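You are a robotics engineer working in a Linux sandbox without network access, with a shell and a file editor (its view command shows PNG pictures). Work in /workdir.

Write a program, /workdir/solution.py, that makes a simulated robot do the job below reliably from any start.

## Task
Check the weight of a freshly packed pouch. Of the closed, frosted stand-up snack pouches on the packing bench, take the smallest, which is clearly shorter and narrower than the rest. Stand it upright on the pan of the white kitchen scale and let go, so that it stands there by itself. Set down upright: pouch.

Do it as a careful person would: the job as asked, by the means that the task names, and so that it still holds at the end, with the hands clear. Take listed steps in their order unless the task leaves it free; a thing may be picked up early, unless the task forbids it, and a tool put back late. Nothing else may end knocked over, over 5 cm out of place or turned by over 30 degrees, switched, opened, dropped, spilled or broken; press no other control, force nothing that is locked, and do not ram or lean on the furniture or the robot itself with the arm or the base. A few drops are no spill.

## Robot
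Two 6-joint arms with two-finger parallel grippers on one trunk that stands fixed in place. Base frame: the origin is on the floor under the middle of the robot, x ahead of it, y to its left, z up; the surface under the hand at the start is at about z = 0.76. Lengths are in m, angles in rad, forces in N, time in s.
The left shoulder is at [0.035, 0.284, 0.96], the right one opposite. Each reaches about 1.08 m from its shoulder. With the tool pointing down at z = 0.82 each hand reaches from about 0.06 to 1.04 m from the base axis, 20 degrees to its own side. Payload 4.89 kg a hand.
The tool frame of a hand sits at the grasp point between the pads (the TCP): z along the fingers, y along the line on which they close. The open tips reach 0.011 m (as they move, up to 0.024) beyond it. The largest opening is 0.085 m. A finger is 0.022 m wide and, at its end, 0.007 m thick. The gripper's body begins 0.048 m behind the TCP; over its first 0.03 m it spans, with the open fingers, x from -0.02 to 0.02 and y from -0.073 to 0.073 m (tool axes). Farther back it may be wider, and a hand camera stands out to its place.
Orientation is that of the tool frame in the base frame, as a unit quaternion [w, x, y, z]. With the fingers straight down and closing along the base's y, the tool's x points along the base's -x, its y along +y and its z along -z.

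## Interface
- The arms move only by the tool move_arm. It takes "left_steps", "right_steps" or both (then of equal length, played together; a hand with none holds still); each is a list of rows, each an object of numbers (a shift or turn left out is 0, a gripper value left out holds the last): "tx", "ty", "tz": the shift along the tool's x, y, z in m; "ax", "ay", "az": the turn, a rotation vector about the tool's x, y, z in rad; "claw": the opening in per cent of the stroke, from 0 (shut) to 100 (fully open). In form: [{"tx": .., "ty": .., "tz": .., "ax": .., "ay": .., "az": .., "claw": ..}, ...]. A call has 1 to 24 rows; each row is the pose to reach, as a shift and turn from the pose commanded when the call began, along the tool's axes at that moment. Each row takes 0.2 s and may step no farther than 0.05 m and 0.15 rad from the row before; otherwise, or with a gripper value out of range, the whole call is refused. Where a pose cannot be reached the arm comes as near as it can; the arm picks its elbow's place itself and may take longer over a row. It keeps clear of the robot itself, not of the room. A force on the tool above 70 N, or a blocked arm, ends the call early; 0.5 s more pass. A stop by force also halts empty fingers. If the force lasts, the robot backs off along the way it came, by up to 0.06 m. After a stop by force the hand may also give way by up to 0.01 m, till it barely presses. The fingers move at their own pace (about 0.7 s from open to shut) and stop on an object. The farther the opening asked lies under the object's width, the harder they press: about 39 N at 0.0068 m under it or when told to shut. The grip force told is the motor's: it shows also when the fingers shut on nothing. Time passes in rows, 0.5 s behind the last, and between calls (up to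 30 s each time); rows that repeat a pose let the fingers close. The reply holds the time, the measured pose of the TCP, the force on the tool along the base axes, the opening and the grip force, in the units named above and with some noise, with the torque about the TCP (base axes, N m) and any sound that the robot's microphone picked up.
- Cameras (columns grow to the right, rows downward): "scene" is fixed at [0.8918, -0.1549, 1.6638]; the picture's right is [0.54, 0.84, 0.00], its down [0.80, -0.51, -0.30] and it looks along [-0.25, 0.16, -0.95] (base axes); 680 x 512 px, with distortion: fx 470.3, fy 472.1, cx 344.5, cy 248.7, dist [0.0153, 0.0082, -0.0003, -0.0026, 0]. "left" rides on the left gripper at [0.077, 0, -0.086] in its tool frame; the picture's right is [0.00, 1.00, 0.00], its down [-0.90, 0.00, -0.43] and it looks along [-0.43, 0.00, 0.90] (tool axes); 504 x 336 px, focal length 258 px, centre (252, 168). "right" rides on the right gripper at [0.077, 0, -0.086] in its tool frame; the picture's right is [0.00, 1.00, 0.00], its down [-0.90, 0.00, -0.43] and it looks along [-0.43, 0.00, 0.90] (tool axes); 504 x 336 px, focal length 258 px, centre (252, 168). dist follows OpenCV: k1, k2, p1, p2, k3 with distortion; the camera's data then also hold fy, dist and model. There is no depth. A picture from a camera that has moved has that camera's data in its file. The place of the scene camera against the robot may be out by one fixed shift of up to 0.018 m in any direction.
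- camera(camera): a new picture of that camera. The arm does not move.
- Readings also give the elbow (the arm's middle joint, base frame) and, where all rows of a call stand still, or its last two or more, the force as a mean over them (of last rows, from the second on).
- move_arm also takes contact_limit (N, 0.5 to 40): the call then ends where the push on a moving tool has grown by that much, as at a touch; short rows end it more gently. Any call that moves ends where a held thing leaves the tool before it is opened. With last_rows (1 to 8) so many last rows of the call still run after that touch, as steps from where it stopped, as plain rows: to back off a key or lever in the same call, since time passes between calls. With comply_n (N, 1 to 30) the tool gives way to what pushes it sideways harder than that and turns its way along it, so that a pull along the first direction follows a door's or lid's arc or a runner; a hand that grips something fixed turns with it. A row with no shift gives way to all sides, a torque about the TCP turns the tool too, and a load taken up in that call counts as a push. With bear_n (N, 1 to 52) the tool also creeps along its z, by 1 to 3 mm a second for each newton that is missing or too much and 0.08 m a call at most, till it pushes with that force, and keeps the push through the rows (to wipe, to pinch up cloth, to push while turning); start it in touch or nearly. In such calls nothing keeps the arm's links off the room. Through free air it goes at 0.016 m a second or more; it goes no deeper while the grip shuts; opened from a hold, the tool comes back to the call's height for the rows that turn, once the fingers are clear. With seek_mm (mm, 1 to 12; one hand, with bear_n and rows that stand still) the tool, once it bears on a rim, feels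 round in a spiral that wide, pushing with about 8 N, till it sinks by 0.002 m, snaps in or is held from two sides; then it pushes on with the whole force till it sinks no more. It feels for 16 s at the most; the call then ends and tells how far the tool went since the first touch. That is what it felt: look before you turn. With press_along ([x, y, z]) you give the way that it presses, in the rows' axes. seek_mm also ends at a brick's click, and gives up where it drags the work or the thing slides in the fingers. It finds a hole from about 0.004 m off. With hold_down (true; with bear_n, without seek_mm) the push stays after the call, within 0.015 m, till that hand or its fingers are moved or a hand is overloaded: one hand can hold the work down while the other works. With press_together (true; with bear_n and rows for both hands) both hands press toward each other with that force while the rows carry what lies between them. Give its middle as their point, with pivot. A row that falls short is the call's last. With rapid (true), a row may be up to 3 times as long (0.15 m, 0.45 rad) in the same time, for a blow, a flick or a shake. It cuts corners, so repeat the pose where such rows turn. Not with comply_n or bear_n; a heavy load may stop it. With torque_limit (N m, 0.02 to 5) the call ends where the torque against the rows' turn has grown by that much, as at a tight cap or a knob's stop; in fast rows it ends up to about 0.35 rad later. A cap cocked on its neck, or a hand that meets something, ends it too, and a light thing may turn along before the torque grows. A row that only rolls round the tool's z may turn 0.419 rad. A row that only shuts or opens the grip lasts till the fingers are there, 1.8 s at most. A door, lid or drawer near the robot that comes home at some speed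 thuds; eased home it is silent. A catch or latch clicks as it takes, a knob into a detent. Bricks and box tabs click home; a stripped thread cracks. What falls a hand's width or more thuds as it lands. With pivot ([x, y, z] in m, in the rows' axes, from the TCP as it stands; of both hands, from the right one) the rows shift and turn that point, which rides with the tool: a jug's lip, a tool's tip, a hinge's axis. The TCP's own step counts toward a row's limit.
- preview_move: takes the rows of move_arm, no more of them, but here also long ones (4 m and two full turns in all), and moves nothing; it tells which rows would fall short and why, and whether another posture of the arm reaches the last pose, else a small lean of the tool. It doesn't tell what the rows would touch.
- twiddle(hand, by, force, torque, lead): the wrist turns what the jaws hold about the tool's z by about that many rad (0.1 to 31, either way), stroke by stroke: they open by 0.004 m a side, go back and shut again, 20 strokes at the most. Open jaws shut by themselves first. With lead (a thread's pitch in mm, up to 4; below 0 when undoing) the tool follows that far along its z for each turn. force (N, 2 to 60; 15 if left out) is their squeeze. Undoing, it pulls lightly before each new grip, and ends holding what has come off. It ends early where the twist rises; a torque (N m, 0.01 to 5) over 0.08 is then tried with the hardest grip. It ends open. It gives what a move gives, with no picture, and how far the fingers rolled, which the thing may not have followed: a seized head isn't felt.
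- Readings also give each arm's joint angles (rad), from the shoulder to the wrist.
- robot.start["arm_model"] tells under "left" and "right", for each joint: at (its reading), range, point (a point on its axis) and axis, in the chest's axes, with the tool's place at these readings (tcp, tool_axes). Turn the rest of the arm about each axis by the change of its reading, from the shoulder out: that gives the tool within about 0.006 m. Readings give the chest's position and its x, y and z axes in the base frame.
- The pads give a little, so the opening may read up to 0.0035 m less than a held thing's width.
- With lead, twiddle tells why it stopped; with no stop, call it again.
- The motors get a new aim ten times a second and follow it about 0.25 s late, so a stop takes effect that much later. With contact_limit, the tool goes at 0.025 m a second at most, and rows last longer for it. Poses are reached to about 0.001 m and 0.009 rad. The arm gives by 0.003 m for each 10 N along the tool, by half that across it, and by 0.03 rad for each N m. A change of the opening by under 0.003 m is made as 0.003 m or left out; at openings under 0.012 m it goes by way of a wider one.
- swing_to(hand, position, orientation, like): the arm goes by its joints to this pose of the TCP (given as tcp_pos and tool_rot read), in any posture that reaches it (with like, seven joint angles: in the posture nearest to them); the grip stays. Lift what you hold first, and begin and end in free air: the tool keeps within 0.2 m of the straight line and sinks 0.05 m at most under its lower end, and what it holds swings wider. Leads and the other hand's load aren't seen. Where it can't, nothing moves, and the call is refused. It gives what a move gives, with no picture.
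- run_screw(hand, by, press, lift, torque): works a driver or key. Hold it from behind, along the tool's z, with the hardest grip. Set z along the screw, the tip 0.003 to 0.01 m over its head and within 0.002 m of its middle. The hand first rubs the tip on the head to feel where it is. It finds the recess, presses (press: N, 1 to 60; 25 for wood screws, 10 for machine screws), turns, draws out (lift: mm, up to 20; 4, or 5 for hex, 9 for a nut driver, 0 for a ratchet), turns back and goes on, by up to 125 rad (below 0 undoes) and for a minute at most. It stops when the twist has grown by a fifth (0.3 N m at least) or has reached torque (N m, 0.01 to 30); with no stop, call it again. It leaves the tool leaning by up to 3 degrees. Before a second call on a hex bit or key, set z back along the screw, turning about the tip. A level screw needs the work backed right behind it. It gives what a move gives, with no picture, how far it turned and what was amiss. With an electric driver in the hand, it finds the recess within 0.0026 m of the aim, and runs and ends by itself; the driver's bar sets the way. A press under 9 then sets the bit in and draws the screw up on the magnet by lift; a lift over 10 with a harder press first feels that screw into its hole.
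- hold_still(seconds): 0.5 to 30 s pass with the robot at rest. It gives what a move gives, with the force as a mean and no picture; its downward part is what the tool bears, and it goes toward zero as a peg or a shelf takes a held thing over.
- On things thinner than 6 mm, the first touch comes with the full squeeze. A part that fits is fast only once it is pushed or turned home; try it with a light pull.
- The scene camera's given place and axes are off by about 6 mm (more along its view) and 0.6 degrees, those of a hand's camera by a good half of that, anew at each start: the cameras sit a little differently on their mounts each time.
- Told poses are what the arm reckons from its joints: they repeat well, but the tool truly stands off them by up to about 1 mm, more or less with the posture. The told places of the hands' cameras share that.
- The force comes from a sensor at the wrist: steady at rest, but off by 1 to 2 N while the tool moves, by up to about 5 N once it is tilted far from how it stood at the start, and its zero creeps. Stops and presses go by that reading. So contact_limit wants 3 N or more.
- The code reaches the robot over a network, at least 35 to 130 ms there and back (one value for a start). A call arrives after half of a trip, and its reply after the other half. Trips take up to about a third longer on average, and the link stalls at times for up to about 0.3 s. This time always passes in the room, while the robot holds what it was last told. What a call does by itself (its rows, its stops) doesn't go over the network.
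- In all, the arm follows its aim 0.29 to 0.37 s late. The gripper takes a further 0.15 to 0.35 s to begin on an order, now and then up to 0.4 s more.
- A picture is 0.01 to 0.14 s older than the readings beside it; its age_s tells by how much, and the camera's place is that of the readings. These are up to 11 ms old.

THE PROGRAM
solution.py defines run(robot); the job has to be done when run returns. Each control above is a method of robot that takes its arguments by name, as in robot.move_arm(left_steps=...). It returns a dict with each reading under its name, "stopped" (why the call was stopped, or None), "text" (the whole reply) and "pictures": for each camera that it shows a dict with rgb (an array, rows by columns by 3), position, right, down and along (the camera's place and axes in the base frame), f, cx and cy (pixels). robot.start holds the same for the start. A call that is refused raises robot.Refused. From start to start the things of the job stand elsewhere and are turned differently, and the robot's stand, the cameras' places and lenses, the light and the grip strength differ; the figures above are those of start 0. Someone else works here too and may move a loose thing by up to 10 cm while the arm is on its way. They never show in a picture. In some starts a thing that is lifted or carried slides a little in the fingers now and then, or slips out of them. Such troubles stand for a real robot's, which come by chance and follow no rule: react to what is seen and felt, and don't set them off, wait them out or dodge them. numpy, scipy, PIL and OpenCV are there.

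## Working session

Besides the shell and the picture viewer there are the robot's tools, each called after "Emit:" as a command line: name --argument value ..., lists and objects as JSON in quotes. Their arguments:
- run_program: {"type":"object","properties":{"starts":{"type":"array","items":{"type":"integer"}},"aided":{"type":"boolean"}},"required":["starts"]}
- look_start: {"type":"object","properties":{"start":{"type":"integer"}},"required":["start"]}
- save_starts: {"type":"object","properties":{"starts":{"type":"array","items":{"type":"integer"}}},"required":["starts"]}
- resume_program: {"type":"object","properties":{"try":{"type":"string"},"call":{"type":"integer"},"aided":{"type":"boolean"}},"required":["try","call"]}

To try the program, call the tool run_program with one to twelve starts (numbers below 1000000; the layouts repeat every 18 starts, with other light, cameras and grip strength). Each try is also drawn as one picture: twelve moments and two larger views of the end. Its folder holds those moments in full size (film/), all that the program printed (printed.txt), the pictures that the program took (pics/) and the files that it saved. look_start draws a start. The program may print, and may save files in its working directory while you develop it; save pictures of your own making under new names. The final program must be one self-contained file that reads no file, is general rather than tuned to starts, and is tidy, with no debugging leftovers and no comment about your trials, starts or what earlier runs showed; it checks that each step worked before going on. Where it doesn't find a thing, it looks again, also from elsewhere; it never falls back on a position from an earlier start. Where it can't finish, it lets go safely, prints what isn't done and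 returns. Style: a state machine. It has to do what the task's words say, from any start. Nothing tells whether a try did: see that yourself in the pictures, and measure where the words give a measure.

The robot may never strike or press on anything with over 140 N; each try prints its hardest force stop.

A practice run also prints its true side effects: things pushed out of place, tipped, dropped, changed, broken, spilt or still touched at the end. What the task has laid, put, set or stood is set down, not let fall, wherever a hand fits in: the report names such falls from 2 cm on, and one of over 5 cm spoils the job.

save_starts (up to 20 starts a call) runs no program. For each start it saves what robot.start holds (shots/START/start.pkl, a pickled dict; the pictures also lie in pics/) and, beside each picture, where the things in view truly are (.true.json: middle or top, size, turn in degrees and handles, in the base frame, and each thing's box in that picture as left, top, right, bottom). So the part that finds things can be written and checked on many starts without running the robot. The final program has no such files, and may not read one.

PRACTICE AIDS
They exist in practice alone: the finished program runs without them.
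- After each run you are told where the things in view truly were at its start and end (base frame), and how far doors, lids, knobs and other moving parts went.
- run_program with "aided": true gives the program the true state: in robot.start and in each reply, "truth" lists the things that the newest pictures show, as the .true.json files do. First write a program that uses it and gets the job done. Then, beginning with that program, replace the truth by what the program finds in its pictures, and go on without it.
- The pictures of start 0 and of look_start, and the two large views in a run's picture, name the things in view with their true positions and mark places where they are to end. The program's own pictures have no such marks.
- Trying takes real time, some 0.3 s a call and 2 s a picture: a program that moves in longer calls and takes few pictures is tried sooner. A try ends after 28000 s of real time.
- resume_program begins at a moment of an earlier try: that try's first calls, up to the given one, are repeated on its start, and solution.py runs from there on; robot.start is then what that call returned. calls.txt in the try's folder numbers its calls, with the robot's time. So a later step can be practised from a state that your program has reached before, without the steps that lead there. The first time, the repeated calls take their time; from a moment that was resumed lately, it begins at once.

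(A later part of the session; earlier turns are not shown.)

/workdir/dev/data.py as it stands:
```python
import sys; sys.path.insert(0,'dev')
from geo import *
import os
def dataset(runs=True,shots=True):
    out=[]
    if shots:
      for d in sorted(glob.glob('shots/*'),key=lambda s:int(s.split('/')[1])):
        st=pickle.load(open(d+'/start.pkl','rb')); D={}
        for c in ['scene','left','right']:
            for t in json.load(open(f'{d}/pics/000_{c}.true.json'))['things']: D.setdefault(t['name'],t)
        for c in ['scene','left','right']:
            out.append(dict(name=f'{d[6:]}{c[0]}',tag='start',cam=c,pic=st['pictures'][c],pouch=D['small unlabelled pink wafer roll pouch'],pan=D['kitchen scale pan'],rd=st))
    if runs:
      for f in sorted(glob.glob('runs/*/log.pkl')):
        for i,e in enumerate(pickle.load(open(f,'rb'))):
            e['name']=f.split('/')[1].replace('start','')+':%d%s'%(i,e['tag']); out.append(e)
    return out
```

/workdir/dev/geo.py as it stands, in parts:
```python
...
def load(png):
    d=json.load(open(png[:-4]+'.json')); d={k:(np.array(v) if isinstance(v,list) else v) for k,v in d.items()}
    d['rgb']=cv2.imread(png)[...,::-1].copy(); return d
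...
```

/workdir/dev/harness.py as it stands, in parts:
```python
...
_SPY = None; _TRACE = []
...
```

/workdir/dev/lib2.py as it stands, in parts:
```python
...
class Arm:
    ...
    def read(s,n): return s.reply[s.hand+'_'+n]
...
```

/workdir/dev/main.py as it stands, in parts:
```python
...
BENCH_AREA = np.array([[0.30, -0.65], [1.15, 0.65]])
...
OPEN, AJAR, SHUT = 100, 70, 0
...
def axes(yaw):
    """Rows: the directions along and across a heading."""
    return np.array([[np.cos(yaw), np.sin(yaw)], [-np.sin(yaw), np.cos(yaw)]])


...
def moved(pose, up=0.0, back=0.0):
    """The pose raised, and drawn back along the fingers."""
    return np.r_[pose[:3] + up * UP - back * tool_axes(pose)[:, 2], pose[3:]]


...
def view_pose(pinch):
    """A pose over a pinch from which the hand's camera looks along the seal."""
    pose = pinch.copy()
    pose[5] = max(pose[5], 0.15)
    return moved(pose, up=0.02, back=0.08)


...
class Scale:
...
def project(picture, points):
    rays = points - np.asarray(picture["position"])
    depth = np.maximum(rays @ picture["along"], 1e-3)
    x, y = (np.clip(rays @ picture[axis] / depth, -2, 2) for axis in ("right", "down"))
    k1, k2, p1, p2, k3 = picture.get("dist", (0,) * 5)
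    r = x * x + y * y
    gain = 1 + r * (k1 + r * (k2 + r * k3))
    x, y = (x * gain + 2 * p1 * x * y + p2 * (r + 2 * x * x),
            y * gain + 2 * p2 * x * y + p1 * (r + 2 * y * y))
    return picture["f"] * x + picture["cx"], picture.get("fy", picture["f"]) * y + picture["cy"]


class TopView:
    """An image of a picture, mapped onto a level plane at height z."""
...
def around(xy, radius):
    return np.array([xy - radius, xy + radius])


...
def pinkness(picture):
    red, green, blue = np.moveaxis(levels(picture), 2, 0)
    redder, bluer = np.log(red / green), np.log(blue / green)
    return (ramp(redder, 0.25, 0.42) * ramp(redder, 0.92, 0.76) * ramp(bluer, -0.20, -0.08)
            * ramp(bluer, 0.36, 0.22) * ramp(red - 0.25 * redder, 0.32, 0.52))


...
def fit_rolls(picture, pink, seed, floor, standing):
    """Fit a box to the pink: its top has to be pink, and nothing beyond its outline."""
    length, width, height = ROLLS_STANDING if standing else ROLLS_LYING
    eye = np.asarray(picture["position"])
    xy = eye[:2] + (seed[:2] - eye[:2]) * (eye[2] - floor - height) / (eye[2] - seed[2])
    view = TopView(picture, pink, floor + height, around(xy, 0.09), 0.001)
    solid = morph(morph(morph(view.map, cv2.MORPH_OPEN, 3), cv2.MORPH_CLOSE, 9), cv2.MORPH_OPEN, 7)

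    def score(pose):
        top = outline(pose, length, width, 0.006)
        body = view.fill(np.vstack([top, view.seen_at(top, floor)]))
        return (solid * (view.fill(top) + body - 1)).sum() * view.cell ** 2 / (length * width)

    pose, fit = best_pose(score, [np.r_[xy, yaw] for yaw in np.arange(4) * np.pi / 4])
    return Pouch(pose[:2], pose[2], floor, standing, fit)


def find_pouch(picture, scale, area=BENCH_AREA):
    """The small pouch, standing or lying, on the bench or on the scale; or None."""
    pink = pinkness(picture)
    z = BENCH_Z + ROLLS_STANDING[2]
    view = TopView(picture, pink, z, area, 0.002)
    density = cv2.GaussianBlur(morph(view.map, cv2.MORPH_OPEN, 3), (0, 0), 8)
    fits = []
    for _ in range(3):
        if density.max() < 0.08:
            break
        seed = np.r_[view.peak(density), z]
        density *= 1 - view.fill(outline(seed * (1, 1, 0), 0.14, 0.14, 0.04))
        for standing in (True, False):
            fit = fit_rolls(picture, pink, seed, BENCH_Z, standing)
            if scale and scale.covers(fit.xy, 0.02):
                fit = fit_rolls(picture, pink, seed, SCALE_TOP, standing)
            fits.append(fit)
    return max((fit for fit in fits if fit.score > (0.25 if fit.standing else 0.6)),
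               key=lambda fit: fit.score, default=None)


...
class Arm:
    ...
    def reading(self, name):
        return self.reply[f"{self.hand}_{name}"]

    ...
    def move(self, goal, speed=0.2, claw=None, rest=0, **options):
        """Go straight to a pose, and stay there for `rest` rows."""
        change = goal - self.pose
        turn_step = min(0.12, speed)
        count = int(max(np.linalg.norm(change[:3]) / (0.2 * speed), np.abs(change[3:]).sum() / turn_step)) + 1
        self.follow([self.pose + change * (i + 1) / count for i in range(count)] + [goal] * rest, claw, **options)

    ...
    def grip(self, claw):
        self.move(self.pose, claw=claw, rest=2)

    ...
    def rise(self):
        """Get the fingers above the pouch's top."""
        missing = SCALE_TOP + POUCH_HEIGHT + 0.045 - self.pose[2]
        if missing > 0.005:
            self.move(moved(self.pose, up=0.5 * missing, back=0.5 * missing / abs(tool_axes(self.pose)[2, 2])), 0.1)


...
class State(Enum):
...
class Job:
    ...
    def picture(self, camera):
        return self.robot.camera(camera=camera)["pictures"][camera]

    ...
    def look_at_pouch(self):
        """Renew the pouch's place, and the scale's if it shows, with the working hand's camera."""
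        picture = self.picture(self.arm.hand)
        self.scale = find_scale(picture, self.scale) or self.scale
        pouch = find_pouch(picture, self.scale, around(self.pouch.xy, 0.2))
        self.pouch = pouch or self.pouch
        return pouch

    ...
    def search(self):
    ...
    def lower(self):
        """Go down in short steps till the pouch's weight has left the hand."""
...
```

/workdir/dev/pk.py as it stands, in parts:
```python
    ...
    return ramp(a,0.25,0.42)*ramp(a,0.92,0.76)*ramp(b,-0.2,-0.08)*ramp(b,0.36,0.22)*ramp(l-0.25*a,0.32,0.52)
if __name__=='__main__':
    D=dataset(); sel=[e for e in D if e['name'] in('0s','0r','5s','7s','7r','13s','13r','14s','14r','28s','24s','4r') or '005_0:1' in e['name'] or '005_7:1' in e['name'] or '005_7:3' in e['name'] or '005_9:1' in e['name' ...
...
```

View /tmp/m.png

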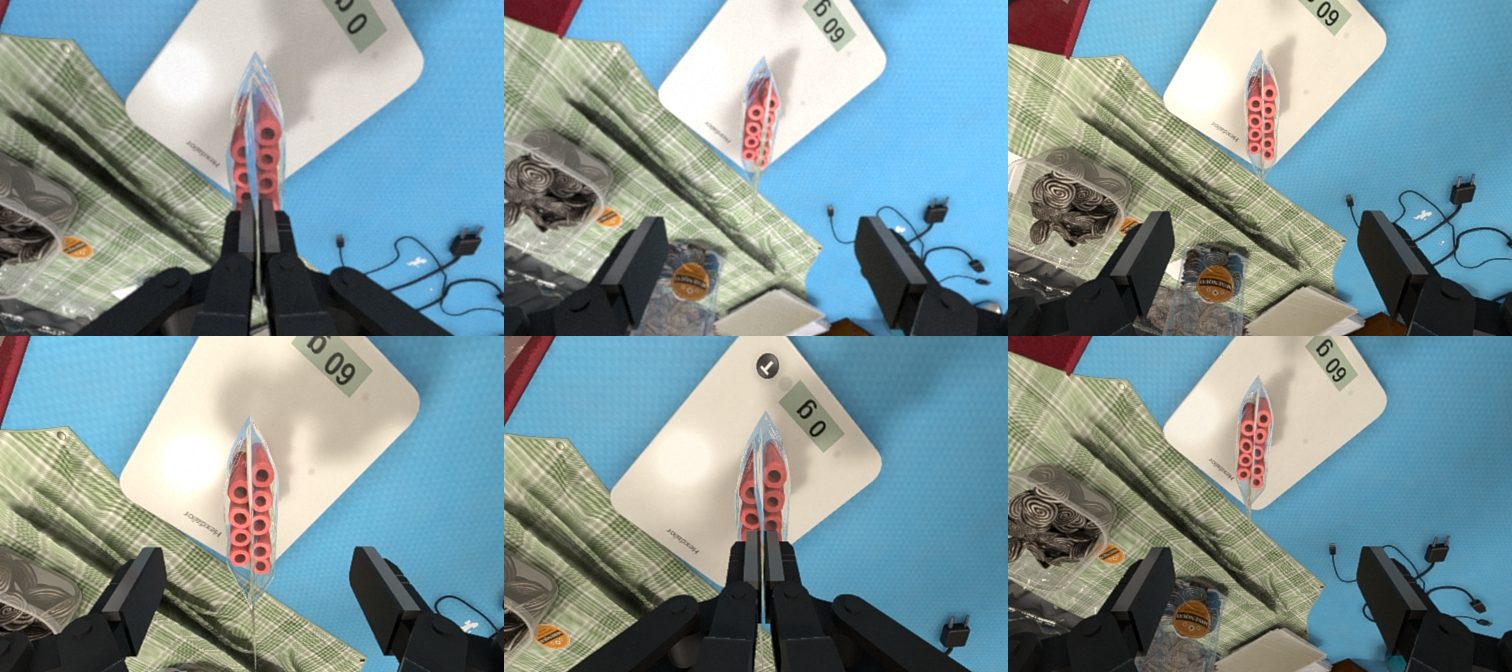

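```bash
cd /workdir; cat > dev/show.py <<'E'
import pickle,cv2,numpy as np,sys
# show.py run:n,n,n run:n ...  (n = call number)
ims=[]
for a in sys.argv[1:]:
    r,ns=a.split(':'); L={e['n']:e for e in pickle.load(open(f'runs/{r}/log.pkl','rb'))}
    if ns=='?': print([(n,e['tag'],e['cam']) for n,e in L.items()]); continue
    for n in ns.split(','):
        im=cv2.resize(L[int(n)]['pic']['rgb'][...,::-1],(504,336)); cv2.putText(im,f'{r}:{n}',(4,14),0,0.5,(0,0,255),1); ims.append(im)
if ims:
    while len(ims)%3: ims.append(ims[0]*0)
    cv2.imwrite('/tmp/m.png',np.vstack([np.hstack(ims[i:i+3]) for i in range(0,len(ims),3)]))
E
python3 dev/show.py 011_start11:? 011_start2:? 010_start5:?; python3 dev/show.py 011_start5:8,23,30 010_start5:13,16,18 011_start2:66,71,73
```

```text
[(1, 'search', 'scene'), (4, 'approach', 'left'), (6, 'pinch', 'left'), (8, 'pinch', 'left'), (11, 'pinch', 'left'), (16, 'pinch', 'left'), (21, 'pinch', 'left')]
[(1, 'search', 'scene'), (4, 'approach', 'right'), (6, 'pinch', 'right'), (8, 'pinch', 'right'), (11, 'pinch', 'right'), (16, 'pinch', 'right'), (21, 'pinch', 'right'), (23, 'approach', 'right'), (25, 'pinch', 'right'), (27, 'pinch', 'right'), (33, 'pinch', 'right'), (35, 'approach', 'right'), (37, 'pinch', 'right'), (39, 'pinch', 'right'), (42, 'pinch', 'right'), (47, 'pinch', 'right'), (52, 'pinch', 'right'), (54, 'approach', 'right'), (56, 'pinch', 'right'), (58, 'pinch', 'right'), (61, 'pinch', 'right'), (66, 'pinch', 'right'), (71, 'pinch', 'right'), (73, 'approach', 'right'), (74, 'search', 'scene'), (76, 'search', 'scene')]
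[(1, 'search', 'scene'), (4, 'approach', 'right'), (6, 'pinch', 'right'), (8, 'pinch', 'right'), (13, 'carry', 'right'), (14, 'carry', 'left'), (16, 'carry', 'right'), (18, 'carry', 'right'), (27, 'inspect', 'right')]
```

View /tmp/m.png

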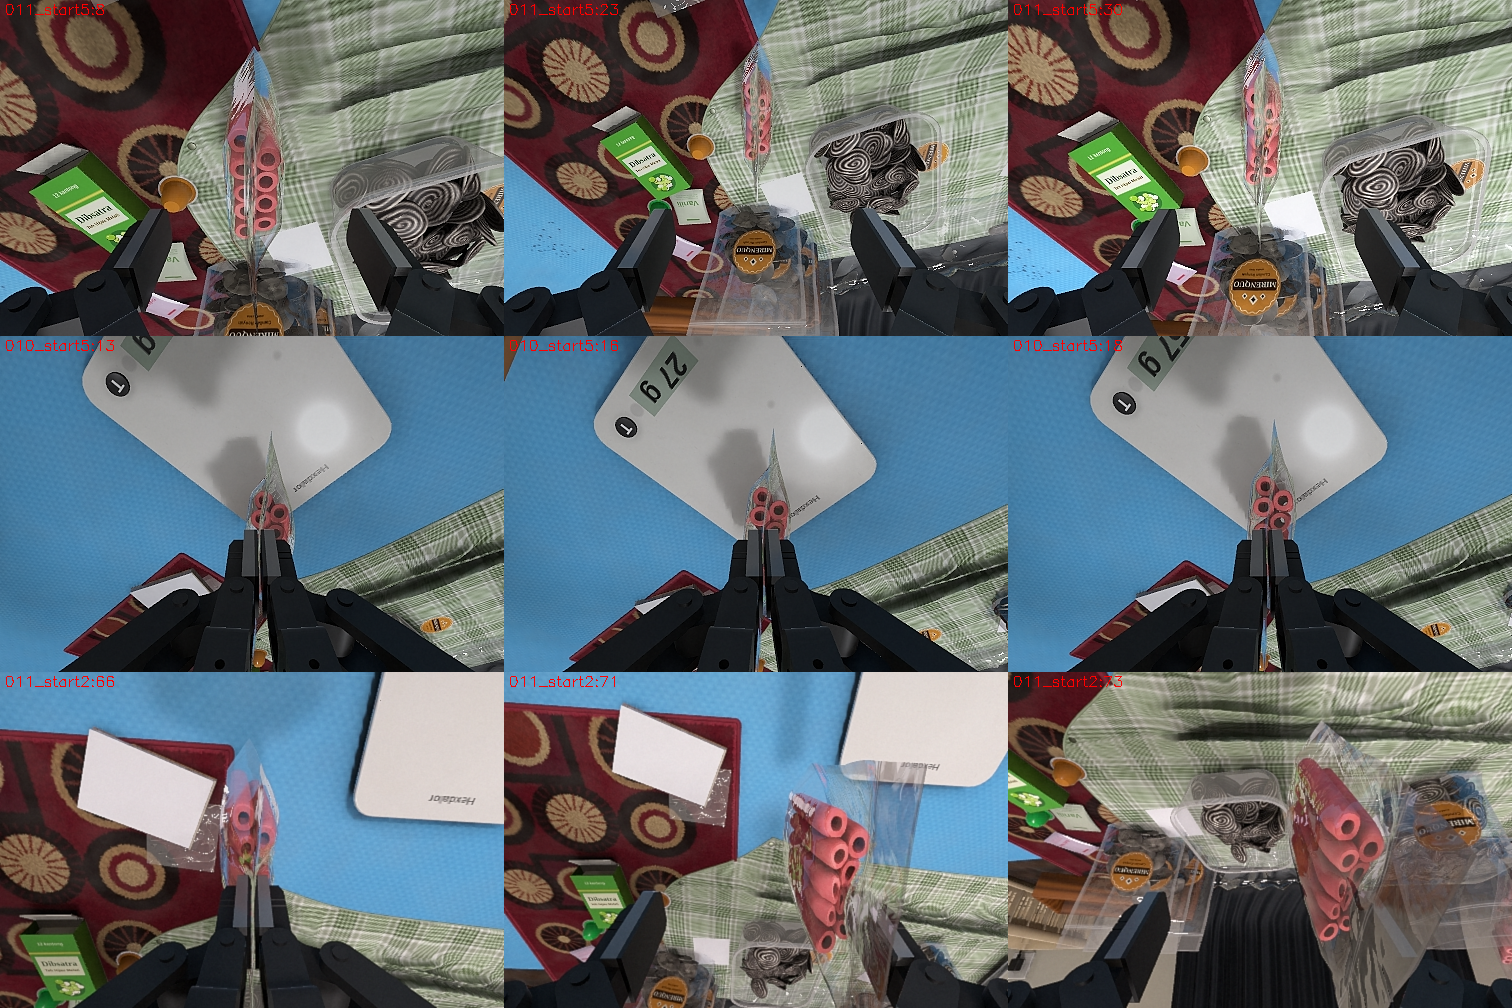

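```bash
cd /workdir; python3 - <<'E'
import pickle
L=pickle.load(open('runs/010_start5/log.pkl','rb'))
for e in L[2:]: print(e['n'],{k:v for k,v in e['pouch'].items() if k not in('name','box')})
L=pickle.load(open('runs/011_start2/log.pkl','rb'))
for e in L[3:8]: print(e['n'],{k:v for k,v in e['pouch'].items() if k not in('name','box')})
print(L[5]['rd'].keys())
E
cat dev/e5.py | head -60
```

```text
6 {'centre': [0.921, -0.118, 0.828], 'size': [0.123, 0.036, 0.135], 'yaw': -23.0, 'tilt': 0, 'foot_top_z': [0.761, 0.896]}
8 {'centre': [0.921, -0.118, 0.828], 'size': [0.123, 0.036, 0.135], 'yaw': -23.0, 'tilt': 0, 'foot_top_z': [0.761, 0.896]}
13 {'centre': [0.681, 0.059, 0.858], 'corners': [[0.742, 0.028, 0.835], [0.617, 0.122, 0.857], [0.615, 0.12, 0.857], [0.739, -0.003, 0.854]], 'top_z': 0.949}
14 {'centre': [0.68, 0.059, 0.858], 'corners': [[0.741, 0.028, 0.835], [0.617, 0.122, 0.858], [0.615, 0.12, 0.857], [0.739, -0.004, 0.853]], 'top_z': 0.949}
16 {'centre': [0.655, 0.089, 0.858], 'corners': [[0.715, 0.042, 0.841], [0.593, 0.153, 0.863], [0.591, 0.151, 0.863], [0.71, 0.024, 0.85]], 'top_z': 0.95}
18 {'centre': [0.662, 0.081, 0.856], 'corners': [[0.722, 0.04, 0.827], [0.599, 0.141, 0.872], [0.597, 0.139, 0.872], [0.72, 0.02, 0.835]], 'top_z': 0.947}
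27 {'centre': [0.593, 0.07, 0.794], 'corners': [[0.674, 0.1, 0.802], [0.552, 0.148, 0.791], [0.508, 0.035, 0.793], [0.636, -0.005, 0.794]], 'top_z': 0.814}
8 {'centre': [0.795, -0.104, 0.827], 'size': [0.123, 0.036, 0.135], 'yaw': 9.0, 'tilt': 0, 'foot_top_z': [0.76, 0.895]}
11 {'centre': [0.79, -0.106, 0.856], 'corners': [[0.852, -0.096, 0.906], [0.851, -0.091, 0.92], [0.729, -0.116, 0.793], [0.73, -0.121, 0.793]], 'top_z': 0.927}
16 {'centre': [0.787, -0.106, 0.854], 'corners': [[0.852, -0.096, 0.901], [0.852, -0.092, 0.915], [0.723, -0.114, 0.792], [0.724, -0.12, 0.793]], 'top_z': 0.926}
21 {'centre': [0.786, -0.11, 0.827], 'corners': [[0.849, -0.104, 0.894], [0.847, -0.1, 0.865], [0.727, -0.115, 0.761], [0.73, -0.124, 0.894]], 'top_z': 0.895}
23 {'centre': [0.786, -0.11, 0.827], 'corners': [[0.849, -0.104, 0.894], [0.847, -0.1, 0.865], [0.727, -0.115, 0.761], [0.73, -0.124, 0.894]], 'top_z': 0.895}
dict_keys(['stopped', 'taken'])
def run(robot):
    a,b=[Arm(robot,h) for h in('right','left')]
    t=truth(robot.start,'wafer roll pouch'); print(t); c=np.array(t['centre'])
    a.go([c[0],c[1],0.93],tool_frame(0),claw=100); robot.camera(camera='right')
    a.go([c[0]+0.05,c[1],0.93],tool_frame(0)); robot.camera(camera='right')
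    for y in (-30,20,70):
        y=np.radians(y); u=np.array([np.cos(y),np.sin(y),0])
        a.go([*(c-0.10*u)[:2],0.90],tool_frame(y,np.radians(35))); robot.camera(camera='right')
    a.go([0.5,-0.4,1.0],tool_frame(0)); robot.camera(camera='scene')
```

```bash
cd /workdir; cat > dev/evp.py <<'E'
import sys; sys.path.insert(0,'dev')
from data import dataset
import main as M, numpy as np, cv2
from multiprocessing import Pool
D=dataset()
def kind(e):
    t=e['pouch']
    if not t or not e['pan']: return None
    z=t['centre'][2]; on=np.linalg.norm(np.subtract(t['centre'][:2],e['pan']['top'][:2]))<0.07
    if e['cam']!='scene' and e['tag'] in('carry',): return None
    if abs(z-(0.845 if on else 0.828))<0.004: return 'S'
    if z<0.80: return 'L'
def one(i):
    e=D[i]; k=kind(e)
    if not k: return None
    t=np.array(e['pouch']['centre']); u,v=M.project(e['pic'],t[None]); h,w=e['pic']['rgb'].shape[:2]
    vis=20<u[0]<w-20 and 20<v[0]<h-20
    dist=np.linalg.norm(t-e['pic']['position'])
    pan=np.array(e['pan']['top'][:2]); sc=M.Scale(pan-(0.018,0),0.0)
    close=e['cam']!='scene' and dist<0.32 and vis
    p=M.find_pouch(e['pic'],sc,M.around(t[:2],0.2) if close else M.BENCH_AREA)
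    return dict(name=e['name']+':%s'%e.get('n',''),k=k,cam='scene' if e['cam']=='scene' else 'close' if close else 'far',vis=vis,p=p,err=None if p is None else np.linalg.norm(p.xy-t[:2])*1e3)
if __name__=='__main__':
    with Pool(8) as P: R=[r for r in P.map(one,range(len(D))) if r]
    for cam in('scene','close','far'):
      for k in 'SL':
        rs=[r for r in R if r['cam']==cam and r['k']==k]
        lim=(45 if cam=='scene' else 15 if cam=='close' else 35)+(35 if k=='L' else 0)
        good=[r for r in rs if r['p'] and r['err']<lim and r['p'].standing==(k=='S')]
        bad=[r for r in rs if r['p'] and not any(r is g for g in good)]
        miss=[r for r in rs if not r['p'] and r['vis']]
        print(cam,k,len(rs),'good',len(good),'score pct',np.percentile([r['p'].score for r in good],[0,5,25,50]).round(2) if good else '','err',np.percentile([r['err'] for r in good],[50,95,100]).round() if good else '','miss',len(miss),'bad',len(bad))
        if '-v' in sys.argv:
            print('   miss',[r['name'] for r in miss][:12])
            print('   bad',[(r['name'],round(r['err']),'SL'[not r['p'].standing],round(float(r['p'].score),2)) for r in bad][:14])
E
nproc; time python3 dev/evp.py -v
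```

```text
2
scene S 89 good 83 score pct [0.33 0.37 0.52 0.63] err [14. 28. 34.] miss 6 bad 0
   miss ['011_5:8search:24', '011_5:13search:35', '011_5:18search:46', '011_5:26search:65', '011_5:37search:92', '011_5:45search:111']
   bad []
scene L 1 good 1 score pct [0.96 0.96 0.96 0.96] err [42. 42. 42.] miss 0 bad 0
   miss []
   bad []
close S 177 good 154 score pct [0.26 0.3  0.64 0.74] err [ 3.  8. 11.] miss 9 bad 14
   miss ['005_0:4shut:', '011_5:7approach:23', '011_5:12recover:34', '011_5:17recover:45', '011_5:22recover:56', '011_5:25recover:64', '011_5:36recover:91', '011_5:41recover:102', '011_5:44recover:110']
   bad [('005_0:8down:', 30, 'S', 0.38), ('005_7:4shut:', 24, 'S', 0.4), ('005_7:8down:', 25, 'S', 0.25), ('005_9:9open:', 27, 'S', 0.38), ('011_5:11pinch:30', 241, 'S', 0.3), ('011_5:16pinch:41', 241, 'S', 0.33), ('011_5:21pinch:52', 242, 'S', 0.33), ('011_5:24pinch:60', 240, 'S', 0.32), ('011_5:29pinch:71', 241, 'S', 0.34), ('011_5:32pinch:79', 242, 'S', 0.31), ('011_5:35pinch:87', 242, 'S', 0.31), ('011_5:40pinch:98', 242, 'S', 0.32), ('011_5:43pinch:106', 241, 'S', 0.32), ('011_5:48pinch:117', 240, 'S', 0.32)]
close L 3 good 3 score pct [0.8  0.82 0.87 0.94] err [26. 29. 29.] miss 0 bad 0
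   miss []
   bad []
far S 76 good 46 score pct [0.32 0.41 0.76 0.85] err [ 9. 33. 34.] miss 9 bad 11
   miss ['0l:', '12r:', '15l:', '16l:', '16r:', '18r:', '27l:', '30r:', '35r:']
   bad [('10l:', 39, 'S', 0.84), ('14l:', 68, 'S', 0.46), ('15r:', 42, 'S', 0.51), ('17l:', 43, 'S', 0.77), ('18l:', 53, 'S', 0.67), ('20l:', 46, 'S', 0.82), ('21l:', 49, 'S', 0.27), ('24l:', 42, 'S', 0.94), ('29l:', 71, 'S', 0.5), ('30l:', 49, 'S', 0.51), ('33r:', 42, 'S', 0.49)]
far L 1 good 1 score pct [0.74 0.74 0.74 0.74] err [31. 31. 31.] miss 0 bad 0
   miss []
   bad []
real	0m22.181s
user	0m38.534s
sys	0m1.663s
```

```bash
cd /workdir; cat > dev/pv.py <<'E'
import sys; sys.path.insert(0,'dev')
from data import dataset
import main as M, numpy as np, cv2
D={e['name']+':%s'%e.get('n',''):e for e in dataset()}
tiles=[]
for n in sys.argv[1:]:
    e=D[n]; t=np.array(e['pouch']['centre']); pic=e['pic']; z=t[2]+0.015
    a=M.around(t[:2],0.08)
    rgb=np.dstack([M.TopView(pic,pic['rgb'][...,c],z,a,0.001).map for c in (2,1,0)])
    pk=M.TopView(pic,M.pinkness(pic),z,a,0.001).map
    tiles.append(cv2.resize(np.vstack([rgb,np.dstack([pk*255]*3)]).astype(np.uint8),None,fx=1.5,fy=1.5))
cv2.imwrite('/tmp/m.png',np.hstack(tiles))
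E
python3 dev/pv.py 011_5:7approach:23 011_5:11pinch:30 011_5:12recover:34 011_5:8search:24 011_5:9search:26 011_5:2pinch:6
```

```text
(no output)
```

View /tmp/m.png

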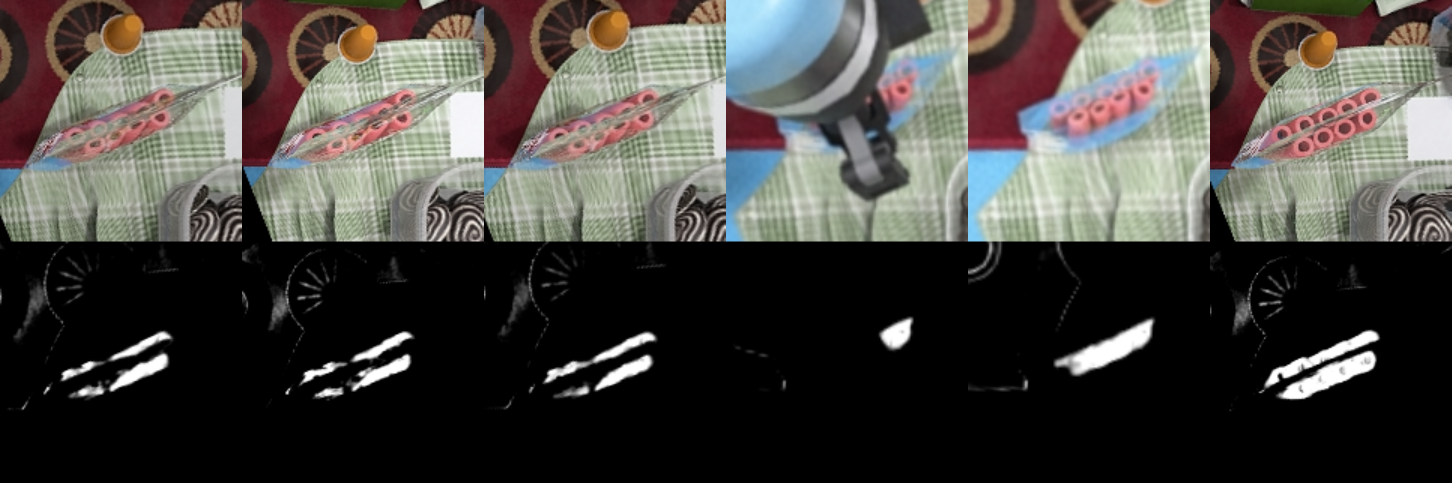

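```bash
cd /workdir; sed -i 's/cv2.MORPH_CLOSE, 9)/cv2.MORPH_CLOSE, 17)/' dev/main.py; python3 dev/evp.py -v
```

```text
scene S 89 good 83 score pct [0.26 0.36 0.55 0.66] err [14. 28. 34.] miss 6 bad 0
   miss ['011_5:8search:24', '011_5:13search:35', '011_5:18search:46', '011_5:26search:65', '011_5:37search:92', '011_5:45search:111']
   bad []
scene L 1 good 1 score pct [0.97 0.97 0.97 0.97] err [42. 42. 42.] miss 0 bad 0
   miss []
   bad []
close S 177 good 172 score pct [0.27 0.51 0.65 0.77] err [ 3.  8. 13.] miss 0 bad 5
   miss []
   bad [('005_0:4shut:', 17, 'S', 0.32), ('005_0:8down:', 29, 'S', 0.4), ('005_7:4shut:', 25, 'S', 0.61), ('005_7:8down:', 30, 'S', 0.28), ('005_9:9open:', 16, 'S', 0.44)]
close L 3 good 3 score pct [0.79 0.81 0.87 0.95] err [26. 29. 29.] miss 0 bad 0
   miss []
   bad []
far S 76 good 45 score pct [0.27 0.42 0.76 0.85] err [ 8. 33. 35.] miss 10 bad 11
   miss ['0l:', '12r:', '15l:', '16l:', '16r:', '18r:', '21l:', '27l:', '30r:', '35r:']
   bad [('4r:', 15, 'L', 0.75), ('14l:', 69, 'S', 0.5), ('15r:', 41, 'S', 0.53), ('17l:', 43, 'S', 0.77), ('18l:', 54, 'S', 0.69), ('20l:', 46, 'S', 0.82), ('22r:', 19, 'L', 0.8), ('24l:', 42, 'S', 0.95), ('29l:', 71, 'S', 0.5), ('30l:', 49, 'S', 0.57), ('33r:', 44, 'S', 0.49)]
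far L 1 good 1 score pct [0.81 0.81 0.81 0.81] err [31. 31. 31.] miss 0 bad 0
   miss []
   bad []
```

```bash
cd /workdir; cat > dev/evf.py <<'E'
import sys; sys.path.insert(0,'dev')
from evp import *
def fp(i):
    e=D[i]; k=kind(e)
    if k!='S' or e['cam']!='scene' or e['name'].startswith('011_5') and e['n']>30: return None
    t=np.array(e['pouch']['centre']); fits=[]; f0=M.fit_rolls
    def spy(*a): r=f0(*a); fits.append(r); return r
    M.fit_rolls=spy; M.find_pouch(e['pic'],M.Scale(np.array(e['pan']['top'][:2])-(0.018,0),0.0)); M.fit_rolls=f0
    b=lambda near,st:max([(round(float(f.score),2),f.xy.round(2).tolist()) for f in fits if (np.linalg.norm(f.xy-t[:2])<0.06)==near and f.standing==st],default=(-1,))
    return e['name'],b(True,True)[0],b(True,False)[0],b(False,True),b(False,False)
with Pool(2) as P: R=[r for r in P.map(fp,range(len(D))) if r]
print('lowest true',[r[:3] for r in sorted(R,key=lambda r:r[1])[:10]])
print('closest lying',[r[:3] for r in sorted(R,key=lambda r:r[1]-r[2])[:6]])
print('false S',[(r[0],r[3]) for r in sorted(R,key=lambda r:-r[3][0])[:8]])
print('false L',[(r[0],r[4]) for r in sorted(R,key=lambda r:-r[4][0])[:5]])
E
python3 dev/evf.py
```

```text
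lowest true [('011_5:8search', 0.13, 0.05), ('20s', 0.26, 0.26), ('4s', 0.31, 0.12), ('005_4:0start', 0.31, 0.12), ('010_4:0search', 0.31, 0.12), ('011_5:9search', 0.36, 0.15), ('5s', 0.38, 0.16), ('010_5:0search', 0.39, 0.16), ('011_5:0search', 0.39, 0.16), ('32s', 0.43, 0.17)]
closest lying [('20s', 0.26, 0.26), ('011_5:8search', 0.13, 0.05), ('18s', 0.81, 0.72), ('4s', 0.31, 0.12), ('005_4:0start', 0.31, 0.12), ('010_4:0search', 0.31, 0.12)]
false S [('31s', (0.09, [0.66, -0.29])), ('13s', (0.08, [0.67, -0.31])), ('15s', (0.08, [0.72, -0.29])), ('005_7:11end', (0.06, [0.67, -0.25])), ('011_5:9search', (0.06, [0.73, -0.32])), ('010_7:7confirm', (0.05, [0.67, -0.25])), ('7s', (0.04, [0.67, -0.25])), ('005_7:0start', (0.04, [0.67, -0.25]))]
false L [('005_7:11end', (0.29, [0.72, 0.32])), ('011_5:9search', (0.1, [0.73, -0.33])), ('7s', (0.07, [0.7, -0.25])), ('13s', (0.07, [0.67, -0.32])), ('31s', (0.07, [0.65, -0.29]))]
```

```bash
cd /workdir; python3 dev/pv.py 20s: 4s: 18s: 32s: 4r: 22r:
```

```text
(no output)
```

View /tmp/m.png

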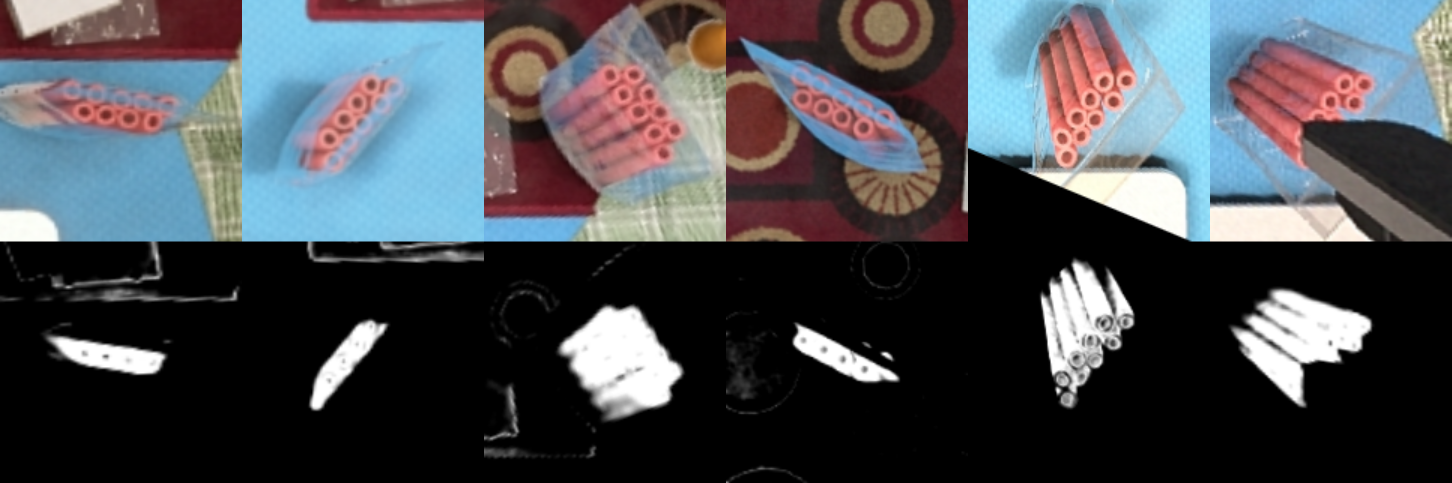

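```bash
cd /workdir; python3 - <<'E'
s=open('dev/main.py').read()
def rep(a,b):
    global s
    assert s.count(a)==1,(s.count(a),a)
    s=s.replace(a,b)
rep("def find_pouch(picture, scale, area=BENCH_AREA):","def find_pouch(picture, scale, area=BENCH_AREA, least=0.18):")
rep("(0.25 if fit.standing else 0.6)","(least if fit.standing else 0.6)")
rep("around(self.pouch.xy, 0.2))\n        self.pouch = pouch","around(self.pouch.xy, 0.2), least=0.38)\n        self.pouch = pouch")
open('dev/main.py','w').write(s)
E
cat > dev/x1.py <<'E'

# ---- experiment: repeated lifts at several depths
def _rel(job):
    t=_SPY.K['small unlabelled']; a=job.arm; p=np.array(a.reading('tcp_pos'))
    r=axes(a.pose[3])@(np.array(t['centre'])-p)[:2]*1e3
    return '%.0f,%.0f,%.0f'%(r[0],r[1],(p[2]-t['centre'][2])*1e3)
def _run(robot):
    global PINCH_BELOW_TOP
    job=Job(robot); st=job.search()
    for depth in DEPTHS:
        PINCH_BELOW_TOP=0.014+depth/1000; job.picks=job.searches=0
        st=State.APPROACH
        while st not in (State.LIFT,State.GIVE_UP):
            try: st=getattr(job,st.name.lower())()
            except Stopped: st=State.RECOVER
        del _TRACE[:]
        if st is State.GIVE_UP: _OUT.append('gave up: %s'%job.trouble); break
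        a=job.arm; base=a.pose.copy(); line=['d%d g%.0f'%(depth,a.reading('gripper_force')),_rel(job)]
        try:
            job.picture(a.hand)
            for up in (0.016,0.033): a.move(moved(base,up=up),0.04); line.append(_rel(job))
            job.picture(a.hand)
            for dx in (-0.04,-0.08,-0.04,0):
                a.move(moved(base,up=0.033)+np.r_[dx,0,0,0,0,0],0.07); line.append(_rel(job))
            job.picture(a.hand)
            a.move(moved(base,up=0.000),0.03,rest=2); line.append(_rel(job))
            job.picture(a.hand)
            a.grip(AJAR); line.append('rel '+_rel(job))
        except Stopped as e:
            line.append('SLIP '+_rel(job)); a.grip(OPEN)
        a.rise(); a.move(view_pose(base),claw=OPEN); job.look_at_pouch()
        _OUT.append(' '.join(line))
    del _TRACE[:]; _TRACE.append('\n'+'\n'.join(_OUT))
_OUT=[]
DEPTHS=[0,0,5,0,5,0,5,0,5,0]
E
cat dev/main.py dev/harness.py dev/x1.py > solution.py
```

```text
(no output)
```

Emit:
run_program --starts '[5,11,2,3]' --aided true

```text
start 5: the program ran to its end; ended at 245 s after 214 calls; force stops 0; side effects: none; picture: runs/012_start5/film.png
truly, at the start (base frame, m): small unlabelled pink wafer roll pouch middle [0.921, -0.118, 0.828], turned -23.0 degrees; kitchen scale pan top [0.631, 0.1, 0.778], turned -90.0 degrees; kitchen scale middle [0.613, 0.1, 0.769], turned -90.0 degrees; kitchen scale tare button middle [0.527, 0.045, 0.779], slid to -0.0 (shut 0.0, open 0.002); memo pad middle [0.729, -0.17, 0.764], turned -110.0 degrees; mains lead plug middle [0.687, 0.453, 0.767], turned -128.0 degrees; clear wrapper middle [0.771, -0.14, 0.76], its own corners [[0.738, -0.101, 0.76], [0.73, -0.17, 0.76], [0.805, -0.178, 0.76], [0.812, -0.109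, 0.76]], 100% lying open; charging cable tip middle [0.814, 0.334, 0.763], turned -122.0 degrees; tea carton flap middle [0.877, -0.288, 0.768], turned to 52.0 degrees (shut 0.0, open 88.0); charging cable middle [0.774, 0.516, 0.763]
truly, at the end (base frame, m): small unlabelled pink wafer roll pouch middle [0.945, -0.116, 0.828]; kitchen scale pan top [0.631, 0.1, 0.778], turned -90.0 degrees; spiral biscuit middle [1.028, -0.038, 0.805], turned -82.0 degrees; spiral biscuit middle [1.002, -0.038, 0.791], turned 127.0 degrees; spiral biscuit middle [1.043, -0.039, 0.804], turned 58.0 degrees; spiral biscuit middle [1.019, -0.012, 0.801], turned 151.0 degrees; spiral biscuit middle [1.007, -0.064, 0.777], turned 137.0 degrees; spiral biscuit middle [1.047, -0.054, 0.797], turned 3.0 degrees; spiral biscuit middle [1.001, -0.04, 0.778], turned -111.0 degrees; spiral biscuit middle [1.026, -0.005, 0.796], turned 113.0 degrees; spiral biscuit middle [1.059, -0.033, 0.797], turned -112.0 degrees; spiral biscuit middle [1.031, -0.048, 0.773], turned 63.0 degrees; spiral biscuit middle [1.039, -0.007, 0.79], turned -78.0 degrees; spiral biscuit middle [1.011, -0.021, 0.77], turned -115.0 degrees; jelly cup middle [0.955, -0.214, 0.772], turned -90.0 degrees; spiral biscuit middle [1.073, -0.047, 0.793], turned -129.0 degrees
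truly, parts that move: kitchen scale tare button slides from 0 (shut) to 2 (open) mm: -0 at the start, -0 to -0 on the way, -0 at the end; tea carton flap turns from 0 (shut) to 88 (open) degrees: 52 at the start, 52 to 52 on the way, 52 at the end
TRACE 
d0 g16 4,-1,64 6,-0,67 8,0,67 8,-0,67 9,-0,66 9,-1,67 7,-2,63 6,0,64 rel 4,-2,64
d0 g15 3,-1,65 4,0,66 0,2,67 2,-1,65 2,0,68 1,-1,70 7,-1,71 8,-1,66 rel 9,-3,65
d5 g16 4,-0,60 0,-1,76 2,-0,77 4,-1,77 3,-0,76 2,-1,76 2,-1,76 4,-0,63 rel 6,-2,60
d0 g15 1,-1,64 4,-0,63 8,0,64 7,-0,66 10,0,68 11,-0,66 12,-0,64 10,-1,61 rel 22,-2,65
d5 g15 5,-0,60 6,-1,61 6,-1,62 6,-1,61 7,-0,62 7,0,62 8,0,62 8,-1,60 rel 11,-2,60
d0 g15 5,-1,64 7,-1,66 7,0,67 10,-0,67 12,0,67 9,0,67 7,0,66 4,0,64 rel 1,-0,64
d5 g15 5,1,59 9,0,62 8,-0,62 8,-0,62 9,-0,62 10,-1,61 10,-0,62 10,-1,59 rel 15,-2,60
d0 g15 2,-1,62 11,-0,79 SLIP 3,1,96
d5 g16 7,-1,59 5,4,63 5,1,63 4,-2,63 2,3,63 2,-2,63 1,1,63 -0,4,60 rel -6,4,59
d0 g15 6,0,64 5,-0,65 2,0,65 2,0,64 1,1,64 -0,-1,64 -1,-2,64 -0,-1,63 rel -6,-3,65 END [ 314. -216.   50.]

start 11: the program ran to its end; ended at 217 s after 211 calls; force stops 0; side effects: none; picture: runs/012_start11/film.png
truly, at the start (base frame, m): small unlabelled pink wafer roll pouch middle [0.777, 0.055, 0.827], turned 139.0 degrees; kitchen scale pan top [0.748, 0.228, 0.778], turned -90.0 degrees; mains lead plug middle [0.737, 0.503, 0.767], turned -128.0 degrees; kitchen scale middle [0.73, 0.228, 0.769], turned -90.0 degrees; kitchen scale tare button middle [0.644, 0.173, 0.779], slid to -0.0 (shut 0.0, open 0.002); charging cable tip middle [0.864, 0.384, 0.763], turned -122.0 degrees; memo pad middle [0.779, -0.12, 0.764], turned -110.0 degrees; charging cable middle [0.824, 0.566, 0.763]; clear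 wrapper middle [0.821, -0.09, 0.76], its own corners [[0.788, -0.051, 0.76], [0.78, -0.12, 0.76], [0.855, -0.128, 0.76], [0.862, -0.059, 0.76]], 100% lying open; mains lead middle [0.834, 0.606, 0.763]
truly, at the end (base frame, m): small unlabelled pink wafer roll pouch middle [0.725, 0.049, 0.827]; kitchen scale pan top [0.748, 0.228, 0.778], turned -90.0 degrees; kitchen scale middle [0.73, 0.228, 0.769], turned -90.0 degrees; clear wrapper middle [0.821, -0.09, 0.76], its own corners [[0.788, -0.051, 0.76], [0.78, -0.12, 0.76], [0.855, -0.128, 0.76], [0.862, -0.059, 0.76]], 100% lying open; memo pad middle [0.779, -0.12, 0.764], turned -110.0 degrees; spiral biscuit middle [1.052, 0.013, 0.791], turned 128.0 degrees; spiral biscuit middle [1.051, 0.01, 0.778], turned -111.0 degrees; spiral biscuit middle [1.055, 0.064, 0.78], turned 79.0 degrees; spiral biscuit middle [1.07, 0.039, 0.801], turned 151.0 degrees; spiral biscuit middle [1.057, -0.013, 0.777], turned 137.0 degrees; spiral biscuit middle [1.067, 0.08, 0.784], turned -38.0 degrees; spiral biscuit middle [1.078, 0.013, 0.805], turned -81.0 degrees; spiral biscuit middle [1.093, 0.012, 0.805], turned 59.0 degrees; tea carton flap middle [0.927, -0.238, 0.768], turned to 52.0 degrees (shut 0.0, open 88.0); jelly cup middle [1.005, -0.164, 0.772], turned -90.0 degrees; charging cable tip middle [0.864, 0.384, 0.763], turned -122.0 degrees
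truly, parts that move: kitchen scale tare button slides from 0 (shut) to 2 (open) mm: -0 at the start, -0 to -0 on the way, -0 at the end; tea carton flap turns from 0 (shut) to 88 (open) degrees: 52 at the start, 52 to 52 on the way, 52 at the end
TRACE 
d0 g19 2,1,66 6,0,70 7,0,71 5,-2,71 5,-2,72 3,1,71 1,0,71 3,0,67 rel 5,0,66
d0 g19 3,1,64 18,-2,82 4,-1,87 3,-3,85 6,-2,84 8,2,82 8,2,81 7,-3,68 rel -1,4,66
d5 g19 1,1,60 2,1,61 1,2,61 1,-1,61 1,1,61 -1,3,60 -0,3,60 1,4,60 rel -0,8,60
d0 g19 5,0,64 6,0,62 5,-0,62 6,-1,62 2,-0,62 3,1,62 3,2,60 11,0,61 rel 19,1,66
d5 g19 3,1,60 0,1,60 -0,1,60 0,3,60 -1,4,60 -1,-0,60 0,1,60 -0,1,59 rel -2,3,60
d0 g19 2,-1,64 2,-0,64 0,0,63 0,-1,62 0,-1,62 1,2,62 1,2,62 1,1,62 rel 2,4,66
d5 g20 4,1,61 5,1,62 5,1,62 6,-0,62 7,-1,62 5,1,62 5,3,61 5,1,61 rel 7,3,61
d0 g20 3,1,64 3,0,65 1,0,64 3,-2,99 SLIP 4,-0,99
d5 g19 2,1,60 2,1,61 4,0,62 SLIP 26,20,94
d0 g19 3,1,65 3,1,63 5,-0,63 2,-1,62 1,-2,62 -8,-0,69 -1,-0,73 -2,-0,67 rel -4,1,67 END [ -23. -179.   49.]

start 2: the program ran to its end; ended at 247 s after 222 calls; force stops 0; side effects: none; picture: runs/012_start2/film.png
truly, at the start (base frame, m): small unlabelled pink wafer roll pouch middle [0.795, -0.104, 0.827], turned 9.0 degrees; kitchen scale pan top [0.692, 0.05, 0.778], turned -90.0 degrees; kitchen scale tare button middle [0.588, -0.005, 0.779], slid to -0.0 (shut 0.0, open 0.002); kitchen scale middle [0.674, 0.05, 0.769], turned -90.0 degrees; memo pad middle [0.779, -0.22, 0.764], turned -110.0 degrees; clear wrapper middle [0.821, -0.19, 0.76], its own corners [[0.788, -0.151, 0.76], [0.78, -0.22, 0.76], [0.855, -0.228, 0.76], [0.862, -0.159, 0.76]], 100% lying open
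truly, at the end (base frame, m): small unlabelled pink wafer roll pouch middle [0.808, -0.129, 0.827]; kitchen scale pan top [0.692, 0.05, 0.778], turned -90.0 degrees; clear wrapper middle [0.821, -0.19, 0.76], its own corners [[0.788, -0.151, 0.76], [0.78, -0.22, 0.76], [0.855, -0.228, 0.76], [0.862, -0.159, 0.76]], 100% lying open; memo pad middle [0.779, -0.22, 0.764], turned -110.0 degrees; kitchen scale middle [0.674, 0.05, 0.769], turned -90.0 degrees; spiral biscuit middle [1.052, -0.087, 0.791], turned 128.0 degrees; kitchen scale tare button middle [0.588, -0.005, 0.779], slid to -0.0 (shut 0.0, open 0.002); tea carton flap middle [0.927, -0.338, 0.768], turned to 52.0 degrees (shut 0.0, open 88.0); jelly cup middle [1.005, -0.264, 0.772], turned -90.0 degrees; spiral biscuit middle [1.051, -0.09, 0.778], turned -111.0 degrees; spiral biscuit middle [1.057, -0.113, 0.777], turned 137.0 degrees; spiral biscuit middle [1.069, -0.061, 0.801], turned 151.0 degrees; spiral biscuit middle [1.078, -0.087, 0.805], turned -81.0 degrees; spiral biscuit middle [1.055, -0.036, 0.78], turned 79.0 degrees; spiral biscuit middle [1.076, -0.054, 0.796], turned 114.0 degrees; spiral biscuit middle [1.061, -0.071, 0.77], turned -115.0 degrees
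truly, parts that move: kitchen scale tare button slides from 0 (shut) to 2 (open) mm: -0 at the start, -0 to -0 on the way, -0 at the end; tea carton flap turns from 0 (shut) to 88 (open) degrees: 52 at the start, 52 to 52 on the way, 52 at the end
TRACE 
d0 g38 -1,0,67 4,-0,66 3,-0,66 1,1,66 -2,1,66 -6,-1,67 -8,-1,69 -5,-1,69 rel -6,-2,67
d0 g38 3,0,65 6,-0,66 7,-0,67 3,1,66 7,1,66 8,-2,65 5,-2,66 8,-0,65 rel 12,-2,66
d5 g38 -1,0,62 3,-3,62 1,-1,62 1,1,62 1,-2,62 -1,-3,62 -1,-3,62 -1,-1,62 rel -3,-5,62
d0 g38 -1,-0,66 1,-0,66 4,-0,65 6,1,64 5,1,63 4,-2,63 5,-3,63 3,-1,62 rel 7,-3,66
d5 g38 -1,0,61 -1,-2,75 -1,0,77 -1,1,77 -1,2,77 -0,-2,77 -1,-1,77 -1,-5,65 rel 1,-22,62
d0 g38 -0,0,66 2,-0,66 7,-0,67 9,1,65 3,1,66 3,-1,67 1,-1,67 -0,-4,65 rel -3,-10,66
d5 g38 -2,0,61 -2,-2,62 -3,-2,63 -4,-1,62 -4,-1,62 -5,-3,62 -4,-2,62 -3,-2,61 rel -4,-4,62
d0 g38 0,-0,66 1,-2,66 3,-1,66 5,1,65 5,0,66 2,-1,67 -4,-1,67 -3,-1,66 rel -8,-3,66
d5 g38 -1,-0,61 -2,-1,62 1,-1,63 4,1,63 3,3,61 1,-3,63 2,-1,63 1,-0,62 rel 2,-2,62
d0 g38 -2,0,65 -4,-2,65 -0,-1,66 1,0,66 2,-0,66 3,-1,66 1,-1,66 -1,2,65 rel -3,5,66 END [ 116. -179.   49.]

start 3: the program ran to its end; ended at 92 s after 86 calls; force stops 0; side effects: pink pouch tipped; pink pouch was dropped, not set down; picture: runs/012_start3/film.png
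truly, at the start (base frame, m): small unlabelled pink wafer roll pouch middle [0.769, -0.017, 0.827], turned 165.0 degrees; kitchen scale pan top [0.566, 0.05, 0.778], turned -90.0 degrees; mains lead plug middle [0.687, 0.403, 0.767], turned -128.0 degrees; kitchen scale tare button middle [0.462, -0.005, 0.779], slid to -0.0 (shut 0.0, open 0.002); charging cable tip middle [0.814, 0.284, 0.763], turned -122.0 degrees; memo pad middle [0.729, -0.22, 0.764], turned -110.0 degrees; kitchen scale middle [0.548, 0.05, 0.769], turned -90.0 degrees; charging cable middle [0.774, 0.466, 0.763]; clear wrapper middle [0.771, -0.189, 0.76], its own corners [[0.738, -0.151, 0.76], [0.73, -0.22, 0.76], [0.805, -0.228, 0.76], [0.812, -0.159, 0.76]], 100% lying open; mains lead middle [0.784, 0.506, 0.763]
truly, at the end (base frame, m): small unlabelled pink wafer roll pouch middle [0.718, 0.078, 0.775]; kitchen scale pan top [0.566, 0.05, 0.778], turned -90.0 degrees; kitchen scale middle [0.548, 0.05, 0.769], turned -90.0 degrees; clear wrapper middle [0.771, -0.189, 0.76], its own corners [[0.738, -0.151, 0.76], [0.73, -0.22, 0.76], [0.805, -0.228, 0.76], [0.812, -0.159, 0.76]], 100% lying open; memo pad middle [0.729, -0.22, 0.764], turned -110.0 degrees; kitchen scale tare button middle [0.462, -0.005, 0.779], slid to -0.0 (shut 0.0, open 0.002); spiral biscuit middle [1.002, -0.087, 0.791], turned 128.0 degrees; spiral biscuit middle [1.005, -0.036, 0.78], turned 79.0 degrees; spiral biscuit middle [1.019, -0.061, 0.801], turned 151.0 degrees; spiral biscuit middle [1.001, -0.09, 0.778], turned -111.0 degrees; spiral biscuit middle [1.017, -0.02, 0.784], turned -38.0 degrees; spiral biscuit middle [1.026, -0.054, 0.796], turned 114.0 degrees; spiral biscuit middle [1.028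, -0.087, 0.805], turned -81.0 degrees; spiral biscuit middle [1.011, -0.07, 0.77], turned -115.0 degrees; spiral biscuit middle [1.007, -0.113, 0.777], turned 137.0 degrees; charging cable tip middle [0.814, 0.284, 0.763], turned -122.0 degrees
truly, parts that move: kitchen scale tare button slides from 0 (shut) to 2 (open) mm: -0 at the start, -0 to -0 on the way, -0 at the end
TRACE 
d0 g19 6,1,66 -0,1,68 -1,1,66 2,1,65 3,0,68 2,-1,65 0,0,65 2,1,66 rel -1,2,66
d0 g20 8,1,66 7,0,64 8,1,64 6,0,65 7,1,64 3,1,64 3,0,65 4,1,65 rel 2,2,66
d5 g20 7,1,62 6,1,62 5,1,62 8,1,95 SLIP 10,3,95
d0 g19 6,1,66 4,1,67 3,2,92 24,4,87 40,4,78 21,3,86 -4,-0,93 SLIP -6,49,102
gave up: the pouch has fallen over END [152.  28.  -3.]
```

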